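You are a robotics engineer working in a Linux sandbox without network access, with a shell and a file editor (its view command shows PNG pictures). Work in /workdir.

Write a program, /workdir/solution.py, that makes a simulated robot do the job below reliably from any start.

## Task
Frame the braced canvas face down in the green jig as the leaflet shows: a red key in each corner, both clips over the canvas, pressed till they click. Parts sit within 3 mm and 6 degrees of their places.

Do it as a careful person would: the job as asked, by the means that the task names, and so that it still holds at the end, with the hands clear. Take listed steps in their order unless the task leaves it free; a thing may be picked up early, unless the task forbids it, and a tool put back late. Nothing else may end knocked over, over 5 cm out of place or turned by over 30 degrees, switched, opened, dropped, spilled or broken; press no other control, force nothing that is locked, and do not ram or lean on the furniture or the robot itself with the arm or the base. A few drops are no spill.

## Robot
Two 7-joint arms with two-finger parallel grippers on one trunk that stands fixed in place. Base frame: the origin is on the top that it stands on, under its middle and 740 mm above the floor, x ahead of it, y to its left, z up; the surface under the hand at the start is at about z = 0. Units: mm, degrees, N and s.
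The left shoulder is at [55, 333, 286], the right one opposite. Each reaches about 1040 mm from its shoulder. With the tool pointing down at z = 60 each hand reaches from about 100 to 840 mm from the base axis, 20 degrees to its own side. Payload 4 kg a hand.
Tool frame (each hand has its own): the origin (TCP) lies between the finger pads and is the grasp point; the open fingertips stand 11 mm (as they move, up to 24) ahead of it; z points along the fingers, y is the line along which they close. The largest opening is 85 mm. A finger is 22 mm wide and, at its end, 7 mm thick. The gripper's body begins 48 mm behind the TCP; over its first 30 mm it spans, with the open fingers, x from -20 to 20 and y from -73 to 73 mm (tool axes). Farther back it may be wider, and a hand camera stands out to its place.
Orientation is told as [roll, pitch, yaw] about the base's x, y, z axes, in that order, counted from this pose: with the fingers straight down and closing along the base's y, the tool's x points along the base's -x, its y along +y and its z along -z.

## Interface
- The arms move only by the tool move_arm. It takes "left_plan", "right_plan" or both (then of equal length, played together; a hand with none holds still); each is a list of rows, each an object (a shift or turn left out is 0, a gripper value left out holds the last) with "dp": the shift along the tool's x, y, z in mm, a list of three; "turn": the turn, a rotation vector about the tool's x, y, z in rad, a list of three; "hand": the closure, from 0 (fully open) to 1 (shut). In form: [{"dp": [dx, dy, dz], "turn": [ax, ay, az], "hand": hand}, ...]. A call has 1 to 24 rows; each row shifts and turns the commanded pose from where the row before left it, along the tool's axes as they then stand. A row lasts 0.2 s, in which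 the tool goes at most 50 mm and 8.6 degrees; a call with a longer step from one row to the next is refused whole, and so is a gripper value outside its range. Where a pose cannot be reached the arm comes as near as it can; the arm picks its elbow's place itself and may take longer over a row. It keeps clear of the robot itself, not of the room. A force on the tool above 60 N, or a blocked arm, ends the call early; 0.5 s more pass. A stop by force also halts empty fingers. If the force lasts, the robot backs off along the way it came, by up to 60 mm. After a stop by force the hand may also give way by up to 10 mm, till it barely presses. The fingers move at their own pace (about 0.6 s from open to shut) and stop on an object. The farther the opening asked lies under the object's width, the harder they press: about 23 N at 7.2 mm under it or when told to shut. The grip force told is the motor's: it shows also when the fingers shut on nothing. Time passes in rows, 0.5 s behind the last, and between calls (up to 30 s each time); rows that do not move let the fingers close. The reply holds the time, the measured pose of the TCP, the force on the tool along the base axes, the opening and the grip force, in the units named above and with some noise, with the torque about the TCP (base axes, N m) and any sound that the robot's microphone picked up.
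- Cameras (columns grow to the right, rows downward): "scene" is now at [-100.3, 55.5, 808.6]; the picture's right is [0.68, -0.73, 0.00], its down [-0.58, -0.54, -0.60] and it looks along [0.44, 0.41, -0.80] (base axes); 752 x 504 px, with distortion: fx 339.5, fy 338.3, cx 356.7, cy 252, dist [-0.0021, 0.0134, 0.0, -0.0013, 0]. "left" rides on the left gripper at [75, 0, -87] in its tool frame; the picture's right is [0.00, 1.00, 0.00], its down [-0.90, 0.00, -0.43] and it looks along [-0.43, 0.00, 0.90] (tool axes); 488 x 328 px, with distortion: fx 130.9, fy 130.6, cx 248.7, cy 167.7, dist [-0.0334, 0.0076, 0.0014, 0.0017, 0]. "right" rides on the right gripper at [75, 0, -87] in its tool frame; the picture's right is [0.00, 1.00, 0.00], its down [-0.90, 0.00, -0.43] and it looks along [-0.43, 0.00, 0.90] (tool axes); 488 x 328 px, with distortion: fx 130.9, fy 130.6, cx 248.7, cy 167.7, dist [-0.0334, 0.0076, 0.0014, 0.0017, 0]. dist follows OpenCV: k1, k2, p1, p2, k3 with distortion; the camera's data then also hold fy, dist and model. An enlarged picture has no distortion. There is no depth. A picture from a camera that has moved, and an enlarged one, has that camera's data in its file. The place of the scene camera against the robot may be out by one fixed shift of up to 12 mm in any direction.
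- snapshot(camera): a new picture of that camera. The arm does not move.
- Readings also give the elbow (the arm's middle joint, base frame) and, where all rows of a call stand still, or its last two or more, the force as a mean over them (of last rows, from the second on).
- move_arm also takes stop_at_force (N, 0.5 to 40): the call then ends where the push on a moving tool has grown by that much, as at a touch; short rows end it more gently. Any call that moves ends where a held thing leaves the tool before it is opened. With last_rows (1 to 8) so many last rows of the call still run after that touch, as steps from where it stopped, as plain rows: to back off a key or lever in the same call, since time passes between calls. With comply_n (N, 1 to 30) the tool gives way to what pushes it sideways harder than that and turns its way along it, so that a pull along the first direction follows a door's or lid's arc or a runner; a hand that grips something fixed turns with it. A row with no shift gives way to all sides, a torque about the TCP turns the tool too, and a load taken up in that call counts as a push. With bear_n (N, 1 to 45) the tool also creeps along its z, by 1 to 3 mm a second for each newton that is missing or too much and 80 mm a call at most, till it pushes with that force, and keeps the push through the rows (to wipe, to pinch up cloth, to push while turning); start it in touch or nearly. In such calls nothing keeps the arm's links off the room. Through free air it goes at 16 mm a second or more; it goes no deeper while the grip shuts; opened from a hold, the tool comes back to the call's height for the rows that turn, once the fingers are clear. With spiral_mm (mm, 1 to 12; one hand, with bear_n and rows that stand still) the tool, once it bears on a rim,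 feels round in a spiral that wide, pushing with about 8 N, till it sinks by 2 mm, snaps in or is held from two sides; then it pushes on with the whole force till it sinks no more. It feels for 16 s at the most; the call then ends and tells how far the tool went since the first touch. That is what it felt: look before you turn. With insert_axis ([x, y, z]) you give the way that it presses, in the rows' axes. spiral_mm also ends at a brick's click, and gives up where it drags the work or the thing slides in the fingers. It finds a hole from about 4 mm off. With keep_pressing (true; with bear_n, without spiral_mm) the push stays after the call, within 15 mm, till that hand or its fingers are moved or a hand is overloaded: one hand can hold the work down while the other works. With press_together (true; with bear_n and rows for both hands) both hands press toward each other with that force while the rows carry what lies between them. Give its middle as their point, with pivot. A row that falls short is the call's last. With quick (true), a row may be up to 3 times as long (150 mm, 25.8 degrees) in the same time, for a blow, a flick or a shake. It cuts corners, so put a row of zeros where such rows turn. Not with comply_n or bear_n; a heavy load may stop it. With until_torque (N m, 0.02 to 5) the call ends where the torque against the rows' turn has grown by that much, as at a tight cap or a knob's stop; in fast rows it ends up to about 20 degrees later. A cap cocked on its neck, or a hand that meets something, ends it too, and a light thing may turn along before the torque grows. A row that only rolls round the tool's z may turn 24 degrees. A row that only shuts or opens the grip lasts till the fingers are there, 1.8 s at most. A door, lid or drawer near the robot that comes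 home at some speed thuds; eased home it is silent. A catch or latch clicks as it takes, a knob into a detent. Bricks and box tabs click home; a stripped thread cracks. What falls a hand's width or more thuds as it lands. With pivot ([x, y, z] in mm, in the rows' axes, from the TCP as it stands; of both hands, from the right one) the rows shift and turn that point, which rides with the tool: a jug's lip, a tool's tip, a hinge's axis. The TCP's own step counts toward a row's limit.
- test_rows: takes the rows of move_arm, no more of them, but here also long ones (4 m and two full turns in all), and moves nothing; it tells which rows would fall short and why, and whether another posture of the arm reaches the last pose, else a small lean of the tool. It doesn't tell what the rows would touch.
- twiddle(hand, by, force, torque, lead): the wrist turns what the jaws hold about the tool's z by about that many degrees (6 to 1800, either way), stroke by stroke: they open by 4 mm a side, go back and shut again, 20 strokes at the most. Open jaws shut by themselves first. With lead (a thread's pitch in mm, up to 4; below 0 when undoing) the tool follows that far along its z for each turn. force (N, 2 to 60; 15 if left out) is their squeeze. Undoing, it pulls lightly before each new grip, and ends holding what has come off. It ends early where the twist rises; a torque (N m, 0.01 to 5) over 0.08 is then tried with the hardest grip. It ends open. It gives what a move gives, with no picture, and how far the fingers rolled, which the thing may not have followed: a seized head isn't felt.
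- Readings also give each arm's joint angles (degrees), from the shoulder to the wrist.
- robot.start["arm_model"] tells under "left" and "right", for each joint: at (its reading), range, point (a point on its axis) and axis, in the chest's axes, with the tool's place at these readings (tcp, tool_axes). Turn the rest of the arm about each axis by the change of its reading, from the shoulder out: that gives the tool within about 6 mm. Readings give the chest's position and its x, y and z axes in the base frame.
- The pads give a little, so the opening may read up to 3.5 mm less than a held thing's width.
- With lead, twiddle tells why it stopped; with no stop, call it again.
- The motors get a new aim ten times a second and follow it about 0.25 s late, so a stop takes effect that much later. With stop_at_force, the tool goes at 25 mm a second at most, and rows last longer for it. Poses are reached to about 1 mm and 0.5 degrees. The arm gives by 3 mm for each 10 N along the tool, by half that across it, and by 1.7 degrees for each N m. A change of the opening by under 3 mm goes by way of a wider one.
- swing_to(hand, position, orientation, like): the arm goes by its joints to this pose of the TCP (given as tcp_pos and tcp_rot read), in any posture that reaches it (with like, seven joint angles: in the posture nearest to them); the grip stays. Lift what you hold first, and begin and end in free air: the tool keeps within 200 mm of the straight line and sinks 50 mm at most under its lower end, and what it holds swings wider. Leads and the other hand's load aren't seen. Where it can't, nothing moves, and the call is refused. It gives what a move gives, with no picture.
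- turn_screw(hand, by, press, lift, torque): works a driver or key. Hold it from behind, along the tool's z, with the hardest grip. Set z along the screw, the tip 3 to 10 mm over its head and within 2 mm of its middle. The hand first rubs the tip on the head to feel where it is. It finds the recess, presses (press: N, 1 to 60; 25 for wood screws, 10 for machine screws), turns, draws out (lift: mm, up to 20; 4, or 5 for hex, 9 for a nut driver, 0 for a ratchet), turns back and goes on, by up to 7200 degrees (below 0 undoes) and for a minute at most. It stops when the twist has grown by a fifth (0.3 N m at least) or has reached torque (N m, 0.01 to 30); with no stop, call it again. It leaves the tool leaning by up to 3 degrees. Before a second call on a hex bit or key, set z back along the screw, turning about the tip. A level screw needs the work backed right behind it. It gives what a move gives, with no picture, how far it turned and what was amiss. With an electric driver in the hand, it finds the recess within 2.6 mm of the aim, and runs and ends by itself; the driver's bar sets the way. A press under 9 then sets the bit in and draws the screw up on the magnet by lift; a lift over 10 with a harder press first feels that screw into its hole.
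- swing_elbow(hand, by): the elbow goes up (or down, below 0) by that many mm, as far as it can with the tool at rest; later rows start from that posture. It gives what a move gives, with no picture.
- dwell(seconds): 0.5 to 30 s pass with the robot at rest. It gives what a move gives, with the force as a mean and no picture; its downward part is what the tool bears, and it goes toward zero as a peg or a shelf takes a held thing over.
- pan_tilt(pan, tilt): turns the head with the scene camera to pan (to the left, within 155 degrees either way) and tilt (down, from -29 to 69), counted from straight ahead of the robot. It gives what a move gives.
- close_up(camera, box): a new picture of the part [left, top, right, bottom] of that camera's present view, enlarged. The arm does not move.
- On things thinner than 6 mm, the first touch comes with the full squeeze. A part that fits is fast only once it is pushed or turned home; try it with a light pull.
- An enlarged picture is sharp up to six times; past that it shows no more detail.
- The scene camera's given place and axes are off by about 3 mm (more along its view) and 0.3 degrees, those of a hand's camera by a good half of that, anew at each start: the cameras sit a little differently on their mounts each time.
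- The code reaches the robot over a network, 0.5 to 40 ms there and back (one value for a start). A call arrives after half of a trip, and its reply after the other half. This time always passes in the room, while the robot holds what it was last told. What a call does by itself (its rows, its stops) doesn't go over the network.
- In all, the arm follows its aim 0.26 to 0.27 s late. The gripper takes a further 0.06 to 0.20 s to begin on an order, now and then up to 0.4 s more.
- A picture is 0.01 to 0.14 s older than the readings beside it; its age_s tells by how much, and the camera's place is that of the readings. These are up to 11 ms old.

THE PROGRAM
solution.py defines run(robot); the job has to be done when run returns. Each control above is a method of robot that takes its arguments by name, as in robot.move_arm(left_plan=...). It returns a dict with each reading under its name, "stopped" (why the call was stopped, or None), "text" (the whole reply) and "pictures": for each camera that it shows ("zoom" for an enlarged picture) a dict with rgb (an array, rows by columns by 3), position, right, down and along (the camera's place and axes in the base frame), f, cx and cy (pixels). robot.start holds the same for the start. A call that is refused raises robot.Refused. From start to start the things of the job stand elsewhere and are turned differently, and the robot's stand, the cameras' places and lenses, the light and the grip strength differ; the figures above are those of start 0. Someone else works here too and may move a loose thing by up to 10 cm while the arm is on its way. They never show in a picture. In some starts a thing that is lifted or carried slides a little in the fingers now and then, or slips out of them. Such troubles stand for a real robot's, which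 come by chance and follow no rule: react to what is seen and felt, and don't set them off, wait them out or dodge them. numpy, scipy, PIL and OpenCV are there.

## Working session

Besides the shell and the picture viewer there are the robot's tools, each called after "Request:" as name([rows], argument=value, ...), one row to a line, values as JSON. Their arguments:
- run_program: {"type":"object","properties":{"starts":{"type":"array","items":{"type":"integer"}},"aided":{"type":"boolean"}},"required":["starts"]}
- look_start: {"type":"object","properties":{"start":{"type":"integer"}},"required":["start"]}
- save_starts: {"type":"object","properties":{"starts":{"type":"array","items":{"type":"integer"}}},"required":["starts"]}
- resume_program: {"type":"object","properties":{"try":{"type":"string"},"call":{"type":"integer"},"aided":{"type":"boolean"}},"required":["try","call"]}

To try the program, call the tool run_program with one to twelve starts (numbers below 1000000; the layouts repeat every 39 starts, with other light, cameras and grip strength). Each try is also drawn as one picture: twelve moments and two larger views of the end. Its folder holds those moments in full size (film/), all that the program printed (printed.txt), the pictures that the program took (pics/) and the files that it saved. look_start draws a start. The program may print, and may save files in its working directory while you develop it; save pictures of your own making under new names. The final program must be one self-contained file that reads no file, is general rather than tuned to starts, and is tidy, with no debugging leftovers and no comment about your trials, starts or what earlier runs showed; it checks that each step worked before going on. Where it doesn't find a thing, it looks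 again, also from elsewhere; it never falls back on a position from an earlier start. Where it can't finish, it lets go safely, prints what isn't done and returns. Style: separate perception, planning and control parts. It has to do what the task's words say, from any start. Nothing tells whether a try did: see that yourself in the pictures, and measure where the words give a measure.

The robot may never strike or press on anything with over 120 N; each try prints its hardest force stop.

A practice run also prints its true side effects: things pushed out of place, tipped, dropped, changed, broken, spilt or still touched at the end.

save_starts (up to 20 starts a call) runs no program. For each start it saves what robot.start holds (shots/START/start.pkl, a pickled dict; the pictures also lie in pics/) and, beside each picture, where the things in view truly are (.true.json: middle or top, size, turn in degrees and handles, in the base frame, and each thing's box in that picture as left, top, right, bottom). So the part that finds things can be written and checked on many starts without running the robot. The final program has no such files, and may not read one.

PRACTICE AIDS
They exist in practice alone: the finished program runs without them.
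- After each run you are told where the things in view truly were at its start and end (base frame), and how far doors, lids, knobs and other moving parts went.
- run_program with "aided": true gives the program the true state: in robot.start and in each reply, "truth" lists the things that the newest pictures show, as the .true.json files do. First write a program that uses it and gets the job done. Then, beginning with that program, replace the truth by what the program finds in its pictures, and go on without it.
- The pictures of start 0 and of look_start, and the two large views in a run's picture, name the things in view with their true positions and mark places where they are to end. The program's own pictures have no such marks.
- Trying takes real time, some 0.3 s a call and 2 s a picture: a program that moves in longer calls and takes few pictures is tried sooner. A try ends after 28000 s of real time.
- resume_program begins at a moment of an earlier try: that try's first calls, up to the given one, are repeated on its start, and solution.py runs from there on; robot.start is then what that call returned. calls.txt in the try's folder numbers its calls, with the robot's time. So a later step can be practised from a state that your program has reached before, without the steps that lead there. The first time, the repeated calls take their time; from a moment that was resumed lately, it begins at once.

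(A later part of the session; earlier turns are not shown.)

```bash
cd /workdir && cat src/75_eyes.py src/77_mover.py
```

```text
# ======================================================================================
# Control, part 2: the cameras
# ======================================================================================

SCAN_DETAIL = 1.0       # pixels per mm when searching


class Camera:
    """Takes enlarged pictures, which have no distortion."""

    fewest = 1      # how many points of the table a picture has to be of use for

    def __init__(self, rig, world, name):
        self.rig, self.world, self.name = rig, world, name
        self.lens = rig.robot.start["pictures"][name]
        self.size = np.array(np.shape(self.lens["rgb"])[1::-1])
        self.correction = np.eye(4)

    def outlook(self):
        """What the camera would show now, without taking a picture."""
        return View(self.lens, self.pose(), self.robot_in_view() + self.world.leaflet_solids())

    def zoom(self, centre=(0, 0), times=1.0):
        half = (self.size - 0.02) / (2 * np.clip(times, 1, 6))
        centre = np.clip(centre, half + 0.005, self.size - half - 0.005)
        reply = self.rig.call("close_up", camera=self.name, box=np.r_[centre - half, centre + half].tolist())
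        picture = reply["pictures"]["zoom"]
        self.note(camera_pose(picture))
        return View(picture, self.pose(), self.outlook().occluders)

    def look(self, spots):
        """Pictures, as large as can be, of those of the round spots (point, radius) that are in sight."""
        outlook, views = self.outlook(), []
        for point, radius in spots:
            ring = at_height(circle(radius, corners=12), 0)
            core = point + np.vstack([0.6 * ring, 0.2 * ring])
            if outlook.sees(core, 3).mean() > 0.15 and not any(view.contains(view.project(core)).all() for view in views):
                pixels = outlook.project(point + ring)
                views.append(self.zoom((pixels.min(0) + pixels.max(0)) / 2, (self.size / np.ptp(pixels, axis=0)).min()))
        return views

    def has_in_sight(self, shape, pose):
        """Whether a good share of one of a thing's details would show in a picture."""
        ring, outlook = at_height(circle(8, corners=12), 0), self.outlook()
        return any(outlook.sees(apply(pose, point) + ring, 3).mean() > 0.45 for point, _ in shape.details)

    def look_at(self, shape, pose, margin=0.0, middle=False):
        spots = shape.details + [((0, 0, 20), 45)] * (middle and not shape.small)
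        return self.look([(apply(pose, point), radius + margin) for point, radius in spots])

    def scan(self, points):
        """Pictures that cover those of the points which the camera sees well, and which points these are."""
        outlook, views = self.outlook(), []
        pixels, times = outlook.project(points), SCAN_DETAIL / outlook.pixels_per_mm(points)
        seen = outlook.sees(points, 4) & (times < 6) & (unit(outlook.eye - points)[:, 2] > 0.5)
        pending = np.flatnonzero(seen)
        while len(pending):
            reach = 0.46 * self.size / np.maximum(times[pending], 1)[:, None]
            first = pixels[pending[np.argmax(norm(pixels[pending] - pixels[pending].mean(0)))]]
            centres = np.all(np.abs(pixels[pending] - first) <= reach, 1)
            inside = np.all(np.abs(pixels[pending[centres], None] - pixels[pending]) <= reach[centres, None], 2)
            best = inside.sum(1).argmax()
            if inside[best].sum() >= self.fewest:
                views.append(self.zoom(pixels[pending[centres][best]], times[pending[centres][best]]))
            else:
                seen[pending[inside[best]]] = False
            pending = pending[~inside[best]]
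        return views, seen


class HeadCamera(Camera):
    PAN_AXIS = np.array([-160.0, 0.0])
    fewest = 6

    def __init__(self, rig, world):
        super().__init__(rig, world, "scene")
        self.told = camera_pose(self.lens)

    def pose(self):
        return self.correction @ self.told

    def note(self, told):
        self.told = told

    def robot_in_view(self):
        return [Balls.joined([arm.body() for arm in self.rig.arms] + [STAND])]

    def turn(self, pan, tilt):
        """Turns the head, and gives its whole view from there."""
        self.rig.call("pan_tilt", pan=float(np.clip(pan, -150, 150)), tilt=float(np.clip(tilt, 20, 68.5)))
        return self.zoom()

    def face(self, point):
        x, y = point[:2] - self.PAN_AXIS
        return self.turn(np.arctan2(y, x) / DEG, np.arctan2(self.told[2, 3] - point[2], np.hypot(x, y) - 70) / DEG)


class HandCamera(Camera):
    def __init__(self, rig, world, arm):
        super().__init__(rig, world, arm.side)
        self.arm = arm
        self.offsets = []               # of the place that pictures tell from the one the readings give
        self.told = None
        self.calibrated = False

    def pose(self):
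        if self.told and self.told[0] is self.rig.reading:
            return shifted(self.told[1], -np.median(self.offsets, 0)) @ self.correction
        return self.arm.pose @ CAMERA_MOUNT @ self.correction

    def note(self, told):
        if not self.told or self.told[0] is not self.rig.reading:
            self.offsets.append(place_of(told) - place_of(self.arm.pose @ CAMERA_MOUNT))
        self.told = self.rig.reading, told

    def robot_in_view(self):
        solids = [solid.grown(1.0).moved(self.arm.pose) for solid in gripper_solids(round(self.arm.opening))]
        return solids + [Balls.joined([self.arm.body(False), self.rig.other(self.arm).body(), MAST])]


# ======================================================================================
# Control, part 3: getting about, and keeping track of the table
# ======================================================================================

class Mover:
    """Takes one arm at a time where it is wanted, with the other one out of the way."""

    def __init__(self, rig, world):
        self.rig, self.world = rig, world
        self.planner = Planner(world, {arm.side: arm.chain for arm in rig.arms})
        self.resting = set()
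        self.trails = {arm: [] for arm in rig.arms}     # the postures that each arm came through, the latest first

    def starts(self):
        return {arm.side: (arm.posture, 1.0 if arm in self.resting else 0.0) for arm in self.rig.arms}

    def travel(self, arm, posture):
        self.resting.discard(arm)
        for tries_left in (2, 1, 0):
            space = Space(self.world, arm.chain, self.rig.other(arm).body(), arm.opening, arm.load)
            route = space.route(arm.posture, posture, self.trails[arm], self.planner.random, detour=tries_left < 2)
            if route is None:
                raise NoWay(f"the {arm.side} arm finds no free way")
            self.trails[arm][:0] = route[-2::-1] + [arm.posture]
            try:
                return arm.follow(route)
            except NoWay:
                if not tries_left:
                    raise

    def rest(self, arm):
        if arm not in self.resting:
            self.travel(arm, self.planner.rest(arm.side))
            self.resting.add(arm)

    def go(self, arm, posture):
        self.rest(self.rig.other(arm))
        self.travel(arm, posture)

    def go_to_see(self, points, distance, afresh=False):
        """Brings the handier arm's camera before some points, afresh from another side; gives that arm, if any."""
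        def is_new(side, posture):
            arm = self.rig.arm(side)
            return gap_between(arm.pose, arm.chain.tools(posture)[0])[1] > 50 * DEG

        options = []
        for side, (posture, first_cost) in self.starts().items():
            options += [(first_cost + cost, side, lookout)
                        for cost, lookout, _ in self.planner.lookouts(side, points, distance, posture)
                        if not afresh or is_new(side, lookout)][:2]
        for _, side, posture in sorted(options, key=lambda option: option[0]):
            try:
                self.go(self.rig.arm(side), posture)
                return self.rig.arm(side)
            except NoWay:
                continue
        return None


class Search:
    """One search of the table, till no part of some kinds is missing."""

    def __init__(self, world, kinds, points, fallen):
        self.world, self.kinds, self.points, self.fallen = world, kinds, points, fallen
        self.unseen = points
        self.views = {}         # of each camera; those of two cameras do not agree well enough to be used together
        self.doubts = []        # (kind, fit) that a look from elsewhere has to settle
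        self.settled = []

    def sweep(self, camera):
        """Looks at what the camera can see of the rest; tells whether the search is over."""
        world = self.world
        fresh, seen = camera.scan(self.unseen)
        points, self.unseen = self.unseen[seen], self.unseen[~seen]
        views = self.views[camera] = self.views.get(camera, []) + fresh
        for kind in filter(world.missing, SHAPES if fresh else ()):
            tried, looks = [], 0
            for shape, pose in candidates(world, kind, views, points, self.fallen and kind in self.kinds):
                if not world.missing(kind) or looks == 6:
                    break
                if world.has_room(shape, pose) and not is_among(kind, pose, self.settled):
                    fit = suggested(shape, pose, views, world.things(near=place_of(pose), within=shape.radius + 40))
                    if fit and not is_among(shape, fit.pose, tried):
                        tried.append((shape, fit))
                        looks += self.identify(camera, kind, fit)
        return not any(map(world.missing, self.kinds))

    def identify(self, camera, kind, first):
        """Adds a candidate to the world if a closer look bears it out; tells whether that look was in vain."""
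        world, shape, close = self.world, first.shape, []
        pose = world.settled(shape, first.pose) if first.pose[2, 3] else first.pose
        others = world.things(near=place_of(pose), within=shape.radius + 40)
        shapes = LIES[kind] if self.fallen else [shape]
        doubted = is_among(kind, pose, self.doubts)

        def new_part(views):
            fit = recognise(shapes, pose, views, others)
            real = (fit and is_telling(world, fit) and not is_mirage(world, fit, views)
                    and (not shape.small or has_colour(fit, views))
                    and world.has_room(fit.shape, fit.pose) and not world.has_twin(kind, fit.pose))
            return Part(kind, fit.shape, fit.pose) if real else None

        part = None if shape.small else new_part(self.views[camera])
        if part is None and not (camera.name == "scene" and doubted):
            close = camera.look_at(shape, pose, 10)
            part = new_part(close)
        if part:
            world.parts.append(part)
            return False
        if close and shape.small and (camera.name != "scene" or not suggested(shape, pose, close, others)):
            self.settled.append((kind, first))
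        elif not doubted and (close or not shape.small):
            self.doubts.append((kind, first))
        return bool(close)

    def spots(self):
        """Crowds of points for a hand's camera to look at: likely finds, then doubts and what is unseen in turn."""
        visited = []
        for turn in itertools.count():
            doubts = [(kind, fit) for kind, fit in self.doubts if self.world.missing(kind)
                      and self.world.has_room(fit.shape, fit.pose) and not is_among(kind, fit.pose, visited)]
            kind, fit = max(doubts, key=lambda doubt: doubt[1].score, default=(None, None))
            if fit and (fit.score > LIKELY_FIT or turn % 2 or not len(self.unseen)):
                visited.append((kind, fit))
                details = apply(fit.pose, [point for point, _ in fit.shape.details])
                self.unseen = np.vstack([self.unseen, self.points[cdist(self.points, details).min(1) < 60]])
                yield details
            elif not len(self.unseen):
                return
            else:
                crowd = self.unseen[self.world.thickest(self.unseen, 130)]
                yield crowd
                left = cdist(self.unseen, crowd).min(1) == 0
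                if left.sum() > 0.8 * len(crowd):
                    self.unseen = self.unseen[~left]


def is_among(name, pose, known):
    """Whether one of the known (name, fit) lies at about this pose."""
    def is_like(fit):
        offset = place_of(pose) - place_of(fit.pose)
        return (norm(offset[:2]) < 12 and abs(offset[2]) < 4
                and (fit.shape.small or fit.shape.gap_between(pose, fit.pose)[1] < 15 * DEG))
    return any(is_like(fit) for other, fit in known if other == name)


class Watcher:
    """Finds and measures things, and keeps the world up to date."""

    def __init__(self, rig, world, mover):
        self.rig, self.world, self.mover = rig, world, mover
        self.head = HeadCamera(rig, world)
        self.cameras = {arm: HandCamera(rig, world, arm) for arm in rig.arms}

    def survey_room(self):
        """Finds the jig, the leaflet and the borders of the table before any arm moves."""
        world, view = self.world, self.head.zoom()
        for pan in (0, 35, -35, None):
            guess = guess_jig(view)
            jig = find_jig(guess, self.head.look([(place_of(guess), JIG.radius)]))
            if jig is not None:
                break
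            if pan is None:
                raise Trouble("the jig is not in sight")
            view = self.head.turn(pan, 55)
        self.head.correction = rigid(-jig[2, 3] * UP)
        world.jig, view.pose = levelled(jig, 0), self.head.pose()
        world.leaflet = find_leaflet(world.jig, view)
        if world.leaflet is None:
            view = self.head.face(apply(world.jig, (0, 200, 0)))
            world.leaflet = find_leaflet(world.jig, view)
        if world.leaflet is None:
            raise Trouble("the leaflet is not in sight, so the arms cannot keep clear of it")
        view.occluders += world.leaflet_solids()
        for name, heading, nearest, farthest, along in BORDERS:
            distance = find_border(world.jig, [view], heading, nearest, farthest, along)
            if distance is None:
                other = self.head.face(apply(world.jig @ flat(0, 0, 0, heading), (nearest, 0, 0)))
                distance = find_border(world.jig, [view, other], heading, nearest, farthest, along) or nearest
            setattr(world, name, distance if name == "back" else -distance)

    def calibrate(self, arm):
        """Finds how a hand's camera sits on its mount by looking at the jig from three sides."""
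        world, camera = self.world, self.cameras[arm]
        points = [apply(world.jig, np.multiply(point, (0.6, 0.6, 1))) for point, _ in JIG.details]
        point = min(points, key=lambda point: abs(norm(point[:2] - arm.chain.shoulder[:2]) - 470))
        others = [solid for part in world.parts for solid in part.solids()]
        views, yaws, pose = [], [], world.jig
        for _ in range(3):
            lookouts = [(posture, yaw) for _, posture, yaw in self.mover.planner.lookouts(arm.side, point, 205, arm.posture)
                        if all(abs(wrap(yaw - used)) > 80 * DEG for used in yaws)]
            if not lookouts:
                break
            self.mover.go(arm, lookouts[0][0])
            yaws.append(lookouts[0][1])
            if not views:
                pose = locate(JIG, pose, [camera.zoom(camera.size / 2, 1.6)], 28, 3 * DEG, others).pose
            views += camera.look_at(JIG, pose)
        correction, fit = fit_mount(JIG, pose, views, others)
        if len(yaws) < 2 or fit.score < GOOD_FIT:
            raise Trouble(f"the {arm.side} hand's camera does not make out the jig")
        camera.correction = camera.correction @ correction
        if not any(camera.calibrated for camera in self.cameras.values()):
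            change = fit.pose @ inverse(world.jig)
            world.move_all(change)
            self.head.correction = change @ self.head.correction
        camera.calibrated = True

    def search(self, kinds, points, fallen=True, by_head=True):
        """Looks over these points of the table, from the head and then from the hands; tells whether that did."""
        world = self.world
        bare = np.all([body.distance(points + 5 * UP) > 5 for body in self.mover.planner.fixtures()], 0)
        search = Search(world, kinds, points[bare], fallen)
        if any(map(search.sweep, self.cameras_at_hand())):
            return True
        if by_head and len(search.unseen):
            self.head.face(search.unseen[world.thickest(search.unseen, 500)].mean(0))
            if search.sweep(self.head):
                return True
            for arm in self.rig.arms:
                self.mover.rest(arm)
            outside = search.unseen
            for _ in range(3):
                if search.sweep(self.head):
                    return True
                outlook = self.head.outlook()
                outside = outside[~outlook.contains(outlook.project(outside), 4)]
                if len(outside) < 6:
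                    break
                self.head.face(outside[world.thickest(outside, 500)].mean(0))
        self.calibrate_one()
        for spot in itertools.islice(search.spots(), 8 if by_head else 20):
            arm = self.mover.go_to_see(spot, 320)
            if arm and search.sweep(self.cameras[arm]):
                return True
        return False

    def calibrate_one(self):
        """The first hand's camera to be calibrated also tells where the jig is exactly."""
        def awkwardness(arm):
            return abs(norm(self.world.jig[:2, 3] - arm.chain.shoulder[:2]) - 430)
        if not any(camera.calibrated for camera in self.cameras.values()):
            self.calibrate(min(self.rig.arms, key=awkwardness))

    def cameras_at_hand(self):
        return [camera for arm, camera in self.cameras.items() if camera.calibrated and arm.pose[2, 3] < 300]

    def cameras_on(self, points):
        """Cameras that look at some points from one place after another."""
        yield from self.cameras_at_hand()
        for distance in (190, 260):
            arm = self.mover.go_to_see(points, distance, afresh=True)
            yield from [self.cameras[arm]] if arm else []
        for arm in self.rig.arms:
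            self.mover.rest(arm)
        self.head.face(points.mean(0))
        yield self.head

    def find(self, kind, near=None):
        """Searches about the spot where a part was lost, then the whole table, its places, and all from near by."""
        points = self.world.table_points()
        found = (near is not None and self.search([kind], points[norm(points[:, :2] - near[:2]) < 260])
                 or self.search([kind], points) or self.find_in_place(kind)
                 or self.search([kind], points, by_head=False))
        for part, place in itertools.product(self.world.loose(kind), self.world.open_places(kind)):
            if self.world.in_place(part, place):
                part.place = place
        return found

    def find_in_place(self, kind):
        """Looks whether missing parts have fallen right into their places."""
        for place in self.world.open_places(kind):
            part = Part(kind, SHAPES[kind], self.world.seat(kind, place), place)
            if self.world.missing(kind) and self.inspect(part):
                self.world.parts.append(replace(part, place=None))
        return not self.world.missing(kind)

    def measure(self, camera, part):
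        """Measures a part from where a camera is; tells whether it shows the part."""
        reach = 16.0 if part.rough else 6.0
        others = self.world.things(part, place_of(part.pose), part.shape.radius + 40)
        shapes = sorted(LIES[part.kind], key=lambda shape: shape is not part.shape)
        views = camera.look_at(part.shape, part.pose, reach - 6, middle=True)
        fit = recognise(shapes if part.place is None else shapes[:1], part.pose, views, others, reach)
        if fit is None or part.place is None and is_mirage(self.world, fit, views, part):
            return False
        part.shape, part.pose, part.rough = fit.shape, fit.pose, False
        return True

    def shows(self, camera, part):
        """Whether a camera shows a part where it should be."""
        if part.kind == "key" and part.place is not None:
            return shows_key(part.pose, camera.look_at(part.shape, part.pose))
        return self.measure(camera, part)

    def inspect(self, part):
        """Whether a part is to be seen where it should be, if need be from elsewhere."""
        details = apply(part.pose, [point for point, _ in part.shape.details])
        return any(self.shows(camera, part) for camera in self.cameras_on(details))

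    def measure_load(self, arm):
        """Measures the part in the fingers, if it is in sight; tells whether nothing speaks against its pose."""
        load, shape = arm.load, arm.load.part.shape
        views = self.cameras[arm].look_at(shape, arm.pose @ load.in_tool, middle=True)
        if not Fit.judged(shape, arm.pose @ load.in_tool, views).detail_scores:
            return True
        fit = fit_in_hand(load, arm.pose, views)
        plain = min([fit.score] + fit.detail_scores) > FAIR_FIT
        if plain:
            load.in_tool = inverse(arm.pose) @ fit.pose
        return plain

    def measure_frame(self, arm, corners=QUADRANTS):
        """Measures the mouldings in the jig at some corners; gives the pictures."""
        world, camera = self.world, self.cameras[arm]
        spots = [(apply(world.jig, (sx * (FRAME_HALF[0] - 20), sy * (FRAME_HALF[1] - 20), FRAME_TOP)), 40) for sx, sy in corners]
        views = camera.look(spots)
        held = arm.load.part.shape.solids_at(arm.pose @ arm.load.in_tool) if arm.load else []
        for part in world.fitted(*MOULDINGS):
            fit = refine(part.shape, part.pose, views, world.things(part) + held, slack=(1.0, 1.0, 0.002))
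            if fit.score > GOOD_FIT and fit.detail_scores:
                part.pose = fit.pose
        return views
```

```bash
cd /workdir && cat src/80_job.py src/70_control.py
```

```text
# ======================================================================================
# Control, part 4: taking parts and putting them down
# ======================================================================================

class Hands:
    """What an arm does with a part once it hovers over the part or over where the part is to go."""

    def __init__(self, world):
        self.world = world

    def approach(self, arm, part, tool, beyond=0.0):
        """Comes down to a tool pose at a part; tells whether the fingers met something."""
        arm.line(shifted(tool, 35 * UP), rest=0)
        touched = arm.line(shifted(tool, -beyond * UP), step=5, touch=6, rest=2)
        part.rough = True
        return touched

    def pick(self, arm, part, grasp, goal):
        if self.approach(arm, part, part.pose @ grasp.tool):
            raise Trouble(f"the fingers came down on something at a {part.kind}")
        width = arm.grip()
        if not -4 < width - grasp.width < 2:
            arm.open_to(grasp.opening)
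            raise Trouble(f"the fingers closed to {width:.0f} mm at a {part.kind}")
        self.world.parts.remove(part)
        arm.load = Load(part, grasp, held_pose(part, grasp, arm.pose), goal)
        arm.rise(lift_from(part.pose))

    def drag(self, arm, part, touch, shift):
        """Draws a part over the table under the closed fingertips."""
        if not self.approach(arm, part, part.pose @ touch.tool, beyond=7):
            raise Trouble(f"the fingers found no {part.kind} to draw along")
        arm.line(shifted(arm.aim, shift), step=5, bear_n=4)
        part.pose, arm.aim = shifted(part.pose, shift), arm.pose
        arm.rise(lift_from(part.pose) - 5)

    def poise(self, arm, pose):
        """Brings the held part exactly to a pose in free air; tells whether the way there was free."""
        if arm.line(arm.tool_for(shifted(pose, 3 * UP)), step=5, touch=8):
            return False
        arm.trim(arm.tool_for(pose))
        return True

    def lower(self, arm, pose, touch, beyond=14.0):
        """Lowers the held part toward a pose and beyond, till it bears; gives how far above the pose it stays."""
        arm.line(arm.tool_for(shifted(pose, -beyond * UP)), step=1.6, touch=touch, rest=2)
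        return (arm.pose @ arm.load.in_tool)[2, 3] - pose[2, 3]

    def let_go(self, arm, pose, place=None):
        part = arm.load.part
        if is_on_edge(part, pose):
            arm.trim(arm.pose)
            arm.sweep(sweep_from(pose), arm.opening + 6)
        else:
            arm.open_to(arm.opening + RELEASE_PLAY)
        part.pose, part.place, part.rough = pose, place, place is None
        self.world.parts.append(part)
        arm.load = None

    def set_down(self, arm, pose):
        if not arm.line(arm.tool_for(shifted(pose, 12 * UP)), step=5, touch=5):
            self.lower(arm, pose, 6, pose[2, 3] + 14)
        self.let_go(arm, pose)
        arm.rise(lift_from(pose))

    def insert(self, arm, seat):
        """Sets the held part into its place; tells whether it went in."""
        ways = {"long moulding": self.insert_long, "short moulding": self.insert_short, "key": self.insert_key,
                "canvas": self.insert_canvas, "clip": self.insert_clip}
        return ways[arm.load.part.kind](arm, seat)

    def insert_long(self, arm, seat):
        seat = seat @ flat(0, -0.3)
        return self.poise(arm, shifted(seat, (BLOCK_HEIGHT + 2) * UP)) and self.lower(arm, seat, 14) < 3

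    def insert_short(self, arm, seat):
        """Comes in from outside just over the jig's blocks, so that the mitres find each other."""
        seat = seat @ flat(0, -0.3)
        over = shifted(seat, (BLOCK_HEIGHT + 2.5) * UP)
        outside = over @ flat(0, -5)
        if not self.poise(arm, shifted(outside, 9 * UP)) or self.lower(arm, outside, 6, 0) > 3:
            return False
        arm.trim(arm.tool_for(over))
        return self.lower(arm, seat, 14) < 3

    def insert_key(self, arm, seat):
        """Takes a key into its pockets till the fingertips meet the frame."""
        tips = apply(arm.tool_for(seat), gripper_skin(round(arm.opening)))[:, 2].min()
        end = shifted(seat, (FRAME_TOP - tips) * UP)
        return self.poise(arm, shifted(seat, (POCKET_DEPTH + 1.5) * UP)) and self.lower(arm, end, 10, 5) < 1.8

    def insert_canvas(self, arm, seat):
        """If the canvas catches on the frame, the hand feels around for the opening."""
        depth = MOULDING_HEIGHT - LIP_HEIGHT
        if not self.poise(arm, shifted(seat, (depth + 1.5) * UP)):
            return False
        return self.lower(arm, seat, 7) < 3 or self.feel_in(arm, seat, 8) < 3

    def insert_clip(self, arm, seat):
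        arm.heard_click = False
        if not self.poise(arm, shifted(seat, (PIN_HEIGHT + 1.5) * UP)):
            return False
        return self.lower(arm, seat, 12) < 2 or arm.heard_click

    def feel_in(self, arm, seat, force):
        """Bears down on the held part and feels round till it sinks; gives how far above its place it stays."""
        arm.spiral(force, 4)
        return (arm.pose @ arm.load.in_tool)[2, 3] - seat[2, 3]

    def press(self, arm, point, force):
        """Presses down on a point with the closed fingertips; gives how far above it they stay."""
        tool = shifted(pads_over(rigid(turn=turn_of(arm.aim)), 0, 0, 0.5), point)
        arm.line(shifted(arm.aim, max(tool[2, 3] + 16 - arm.aim[2, 3], 0) * UP))
        arm.grip()
        arm.line(shifted(tool, 13 * UP), rest=0)
        arm.line(shifted(tool, -(force / 3 + 2) * UP), step=2.5, touch=force, rest=2)
        return arm.pose[2, 3] - tool[2, 3]

    def press_home(self, arm, part):
        """Presses a key down flush, or a clip till it clicks; gives by how much it still stands proud."""
        top, proud = apply(part.pose, GRIPS[part.shape].top * UP), 0.0
        for force in {"key": (8, 25, 38), "clip": (25, 38)}.get(part.kind, ()):
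            if part.kind == "clip" and arm.heard_click:
                return 0.0
            proud = self.press(arm, top, force)
            if proud < PROUD:
                break
        return proud


# ======================================================================================
# The job
# ======================================================================================

PROUD = 2.0         # how far over its place a key or clip may stay
MOST_PARTS = 20     # counting those that have to be fitted again
MOST_STEPS = 50     # for one part
MOST_SETBACKS = 14


class Job:
    def __init__(self, robot):
        self.rig, self.world = Rig(robot), World()
        self.mover = Mover(self.rig, self.world)
        self.planner = self.mover.planner
        self.watcher = Watcher(self.rig, self.world, self.mover)
        self.hands = Hands(self.world)
        self.lost = None            # the kind of a part that is to be sought, and the spot where it was last
        self.in_doubt = False       # whether the mouldings may have been pushed about

    def work(self):
        self.watcher.survey_room()
        self.persist(self.take_stock)
        for _ in range(MOST_PARTS):
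            self.persist(self.advance)
            if not self.world.next_kind():
                self.persist(self.review)
            if not self.world.next_kind():
                return

    def persist(self, step):
        """Repeats a step till it tells that it is done, making good what goes wrong on the way."""
        setbacks = 0
        for _ in range(MOST_STEPS):
            try:
                self.recover()
                if step():
                    return
            except Trouble as trouble:
                setbacks += 1
                if setbacks > MOST_SETBACKS or isinstance(trouble, Hopeless):
                    raise
                print(f"Setback: {trouble}")
        raise Trouble("the work makes no headway")

    def recover(self):
        """Takes note of a part that has slipped out, and lifts the hands clear of the things."""
        for arm in self.rig.arms:
            if arm.load and not arm.holds():
                self.lost, arm.load = (arm.load.part.kind, place_of(arm.pose)), None
            if arm.pose[2, 3] < HOVER:
                arm.aim = arm.pose
                arm.rise(HOVER + 25 - arm.pose[2, 3])

    def take_stock(self):
        self.watcher.search(PLACES, self.world.table_points(), fallen=False)
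        self.watcher.calibrate_one()
        return True

    def advance(self):
        """Does the next thing toward fitting one more part; tells whether that is done."""
        kind = self.world.next_kind()
        holder = next((arm for arm in self.rig.arms if arm.load), None)
        if holder:
            return self.deliver(holder)
        if self.lost:
            lost, self.lost = self.lost, None
            self.watcher.find(*lost)
        elif self.in_doubt and not self.world.fitted("key"):
            self.review()
        elif kind and self.world.loose(kind):
            self.fetch(kind)
        elif kind and not self.watcher.find(kind) and not self.world.loose(kind):
            raise Hopeless(f"a {kind} is nowhere to be seen")
        return kind is None

    def forget(self, part):
        self.world.parts.remove(part)
        self.lost = part.kind, place_of(part.pose)

    def choose(self, kind):
        """The next transfer. Parts that have gone astray come first, as they may be in the way."""
        parts, starts = self.world.loose(kind), self.mover.starts()
        for group in [[part] for part in parts if part.astray] + [[part for part in parts if not part.astray]]:
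            transfer = group and self.planner.transfer(group, starts)
            if transfer:
                return transfer
        unsure = next((part for part in parts if part.rough), None)
        if unsure is None:
            raise Hopeless(f"no {kind} can be brought to its place")
        if not self.watcher.inspect(unsure):
            self.forget(unsure)
        raise Trouble(f"a {kind} cannot be taken where it seemed to lie")

    def fetch(self, kind):
        """Takes up a part, unless a look from above it calls for a new plan."""
        transfer = self.choose(kind)
        arm, part, grasp = self.rig.arm(transfer.side), transfer.part, transfer.grasp
        camera, shape, planned = self.watcher.cameras[arm], part.shape, part.pose
        if not camera.calibrated:
            self.watcher.calibrate(arm)
            return
        part.wear += 0.3
        self.mover.go(arm, transfer.posture)
        arm.open_to(max(grasp.opening, 30))
        for other in self.world.parts:
            if other is not part and other.rough:
                if finger_room(planned @ grasp.tool, grasp.opening, other.solids()) < 15:
                    self.watcher.measure(camera, other)
        hidden = not camera.has_in_sight(shape, planned)
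        if hidden and part.rough and self.watcher.inspect(part):
            return
        if part.rough if hidden else not self.watcher.measure(camera, part):
            self.forget(part)
            raise Trouble(f"a {kind} is not where it was seen")
        distance, angle = gap_between(planned, part.pose)
        if part.shape is shape and distance < 20 and angle < 12 * DEG:
            if self.planner.fingers_fit(part, part.pose, grasp.tool, grasp.opening):
                self.take(arm, transfer, planned)

    def take(self, arm, transfer, planned):
        part, grasp, goal = transfer.part, transfer.grasp, transfer.goal
        arm.open_to(grasp.opening)
        if grasp.width:
            self.hands.pick(arm, part, grasp, goal)
        else:
            self.hands.drag(arm, part, grasp, (place_of(goal.pose) - place_of(planned)) * (1, 1, 0))

    def deliver(self, arm):
        """Brings the held part to its place or to a free spot; tells whether it is in its place."""
        load, part = arm.load, arm.load.part
        choice = self.planner.delivery(arm.side, load, arm.posture)
        if choice is None:
            raise Hopeless(f"there is nowhere to put the {part.kind}")
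        load.goal, posture = choice
        try:
            self.mover.go(arm, posture)
        except NoWay:
            load.goal = None
            raise
        known = self.watcher.measure_load(arm)
        if load.goal.place is None:
            self.hands.set_down(arm, load.goal.pose)
            if part.pose[2, 3] > 0:     # it was turned up, and has fallen the rest of the way
                self.forget(part)
            return False
        if not known and part.wear < 1:     # after some tries, touch has to tell
            load.tries = 0
            raise Trouble(f"the {part.kind} does not sit in the fingers as it should")
        self.fit_in(arm, part, load.goal)
        return True

    def seat_for(self, arm, kind, goal):
        """The place of the held part, after a fresh look at the mouldings that it goes onto."""
        if kind in ("key", "clip"):
            x, y, _ = place_of(PLACES[kind][goal.place])
            self.watcher.measure_frame(arm, [(sx, sy) for sx, sy in QUADRANTS if sx * x >= -1 and sy * y > 0])
        seat = self.world.seat(kind, goal.place)
        return seat @ flat(0, 0, 0, np.pi * round(yaw_of(inverse(seat) @ goal.pose) / np.pi))

    def fit_in(self, arm, part, goal):
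        hover, seat = arm.aim, self.seat_for(arm, part.kind, goal)
        arm.load.tries -= 1
        if not self.hands.insert(arm, seat):
            self.in_doubt = True
            arm.rise(hover[2, 3] - arm.aim[2, 3])
            raise Trouble(f"a {part.kind} did not go into its place")
        self.in_doubt = False
        self.hands.let_go(arm, seat, goal.place)
        proud = self.hands.press_home(arm, part)
        arm.rise(hover[2, 3] - arm.aim[2, 3])
        if proud >= PROUD:
            part.pose, part.place, part.rough = shifted(seat, proud * UP), None, True
            raise Trouble(f"a {part.kind} stands {proud:.0f} mm proud of its place")
        self.check(part)
        if part.kind == "key" and not self.world.open_places("key"):
            self.mover.go_to_see(place_of(self.world.jig), 230)
            for camera in self.watcher.cameras_at_hand():
                self.watcher.measure_frame(camera.arm)

    def check(self, part):
        """Looks at a part that was fitted. If it is not in its place, it counts as lost or loose again."""
        if not self.watcher.inspect(part):
            self.forget(part)
            raise Trouble(f"a {part.kind} is not in its place")
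        if not self.world.in_place(part, part.place):
            part.place = None
            raise Trouble(f"a {part.kind} sits too far off its place")

    def review(self):
        """Looks over all that was fitted, but for mouldings that keys hold together."""
        self.mover.go_to_see(place_of(self.world.jig), 280)
        kinds = ("key", "canvas", "clip") if self.world.fitted("key") else PLACES
        for part in self.world.fitted(*kinds):
            self.check(part)
        self.in_doubt = False
        return True

    def wind_up(self):
        """Puts down what is still held, takes the hands clear, and tells what is not done."""
        for arm in self.rig.arms if self.world.back else ():
            try:
                self.recover()
                if arm.load:
                    arm.load.tries, arm.load.goal = 0, None
                    self.deliver(arm)
                self.mover.rest(arm)
            except Trouble as trouble:
                print(f"The {arm.side} arm stays where it is: {trouble}")
        left = [f"{len(self.world.open_places(kind))} x {kind}" for kind in PLACES if self.world.open_places(kind)]
        print(f"Not fitted: {', '.join(left)}" if left else "The frame is finished.")


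def run(robot):
    job = Job(robot)
    try:
        job.work()
    except Trouble as trouble:
        print(f"Giving up: {trouble}")
    job.wind_up()


# ======================================================================================
# Control, part 1: the arms
# ======================================================================================

ROWS_PER_CALL = 24
ROW_TURN = 7 * DEG


class Blocked(Trouble):
    """The arm met something that it should not have."""


class NoWay(Trouble):
    """There is no way to a posture, or the robot would not go it."""


class Rig:
    """The robot, with its latest readings."""

    def __init__(self, robot):
        self.robot = robot
        self.reading = robot.start
        self.arms = [Arm(self, side) for side in ("left", "right")]

    def call(self, control, **arguments):
        try:
            reply = getattr(self.robot, control)(**arguments)
        except self.robot.Refused as refusal:
            raise NoWay(f"{control} was refused: {refusal}") from None
        if "left_tcp_pos" in reply:
            self.reading = reply
        return reply

    def arm(self, side):
        return next(arm for arm in self.arms if arm.side == side)

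    def other(self, arm):
        return self.arms[arm is self.arms[0]]


class Arm:
    """Moves one arm, and keeps track of the pose that it was last told to hold."""

    def __init__(self, rig, side):
        self.rig, self.side = rig, side
        self.chain = Chain(rig.reading["arm_model"][side], rig.reading["chest position"])
        self.aim = self.pose
        self.load = None
        self.heard_click = False

    def read(self, name):
        return self.rig.reading[f"{self.side}_{name}"]

    @property
    def pose(self):
        return tool_pose(self.read("tcp_pos"), self.read("tcp_rot"))

    @property
    def posture(self):
        return np.array(self.read("joint angles")) * DEG

    @property
    def opening(self):
        return float(np.clip(self.read("grip_width"), 0, FULL_OPENING))

    def body(self, with_hand=True):
        return self.chain.body(self.posture, self.opening, with_hand)

    def holds(self):
        return self.opening > 5

    def tool_for(self, pose):
        """The tool pose that gives the held part this pose."""
        return pose @ inverse(self.load.in_tool)

    def swing(self, posture, pose=None):
        """Goes by the joints, which also ends more exactly than rows do."""
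        pose = self.chain.tools(posture)[0] if pose is None else pose
        reply = self.rig.call("swing_to", hand=self.side, position=place_of(pose).tolist(),
                              orientation=roll_pitch_yaw(pose), like=(posture / DEG).tolist())
        self.aim = self.pose if reply["stopped"] else pose
        if reply["stopped"]:
            raise Blocked(reply["stopped"])

    def follow(self, route):
        for posture in route:
            self.swing(posture)

    def trim(self, pose):
        """Goes the last few millimetres to a pose as exactly as the arm can."""
        for _ in range(2):
            self.swing(self.chain.settle(self.posture[None], pose)[0][0], pose)
            distance, angle = gap_between(self.pose, pose)
            if distance < 0.6 and angle < 0.3 * DEG:
                break

    def play(self, rows, **options):
        reply = self.rig.call("move_arm", **{f"{self.side}_plan": rows}, **options)
        self.heard_click |= bool(re.search(r"heard:.*(snap|click)", reply["text"]))
        return reply["stopped"]

    def line(self, pose, step=20.0, touch=None, rest=1, **options):
        """Goes straight to the pose, or till it pushes with `touch` newtons; tells whether it touched."""
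        start, change = self.aim, inverse(self.aim) @ pose
        shift, turn = place_of(change), turn_of(change)
        count = int(np.ceil(max(norm(shift) / step, norm(turn) / ROW_TURN, 1)))
        rows = [{"dp": (shift @ rigid(turn=turn * i / count)[:3, :3] / count).tolist(), "turn": (turn / count).tolist()}
                for i in range(count)] + [{}] * rest
        options.update({"stop_at_force": touch} if touch else {})
        for first in range(0, len(rows), ROWS_PER_CALL):
            stopped = self.play(rows[first:first + ROWS_PER_CALL], **options)
            if stopped and "as much as was asked" in stopped:
                share = apply(inverse(start), place_of(self.pose)) @ shift / max(shift @ shift, 1e-6)
                self.aim = start @ rigid(share * shift, np.clip(share, 0, 1) * turn)
                return True
            if stopped:
                self.aim = self.pose
                raise Blocked(stopped)
        self.aim = pose
        return False

    def spiral(self, force, width):
        """Bears straight down and feels round in a spiral till the tool sinks."""
        stopped = self.play([{}], bear_n=force, spiral_mm=width, insert_axis=(-UP @ self.aim[:3, :3]).tolist())
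        self.aim = self.pose
        if stopped and not self.holds():
            raise Blocked(stopped)

    def sweep(self, shift, width):
        """Shifts briskly, and opens the fingers to a width just after setting off."""
        rows = [{"dp": (shift @ self.aim[:3, :3] / 4).tolist()} for _ in range(4)] + [{}]
        rows[1]["hand"] = float(1 - width / FULL_OPENING)
        stopped = self.play(rows)
        self.aim = self.pose if stopped else shifted(self.aim, shift)
        if stopped:
            raise Blocked(stopped)

    def rise(self, by, step=15.0):
        self.line(shifted(self.aim, by * UP), step)

    def open_to(self, width):
        if abs(self.opening - width) > 1.5:
            self.play([{"hand": float(np.clip(1 - width / FULL_OPENING, 0, 1))}])

    def grip(self):
        self.play([{"hand": 1.0}, {}])
        return self.opening
```

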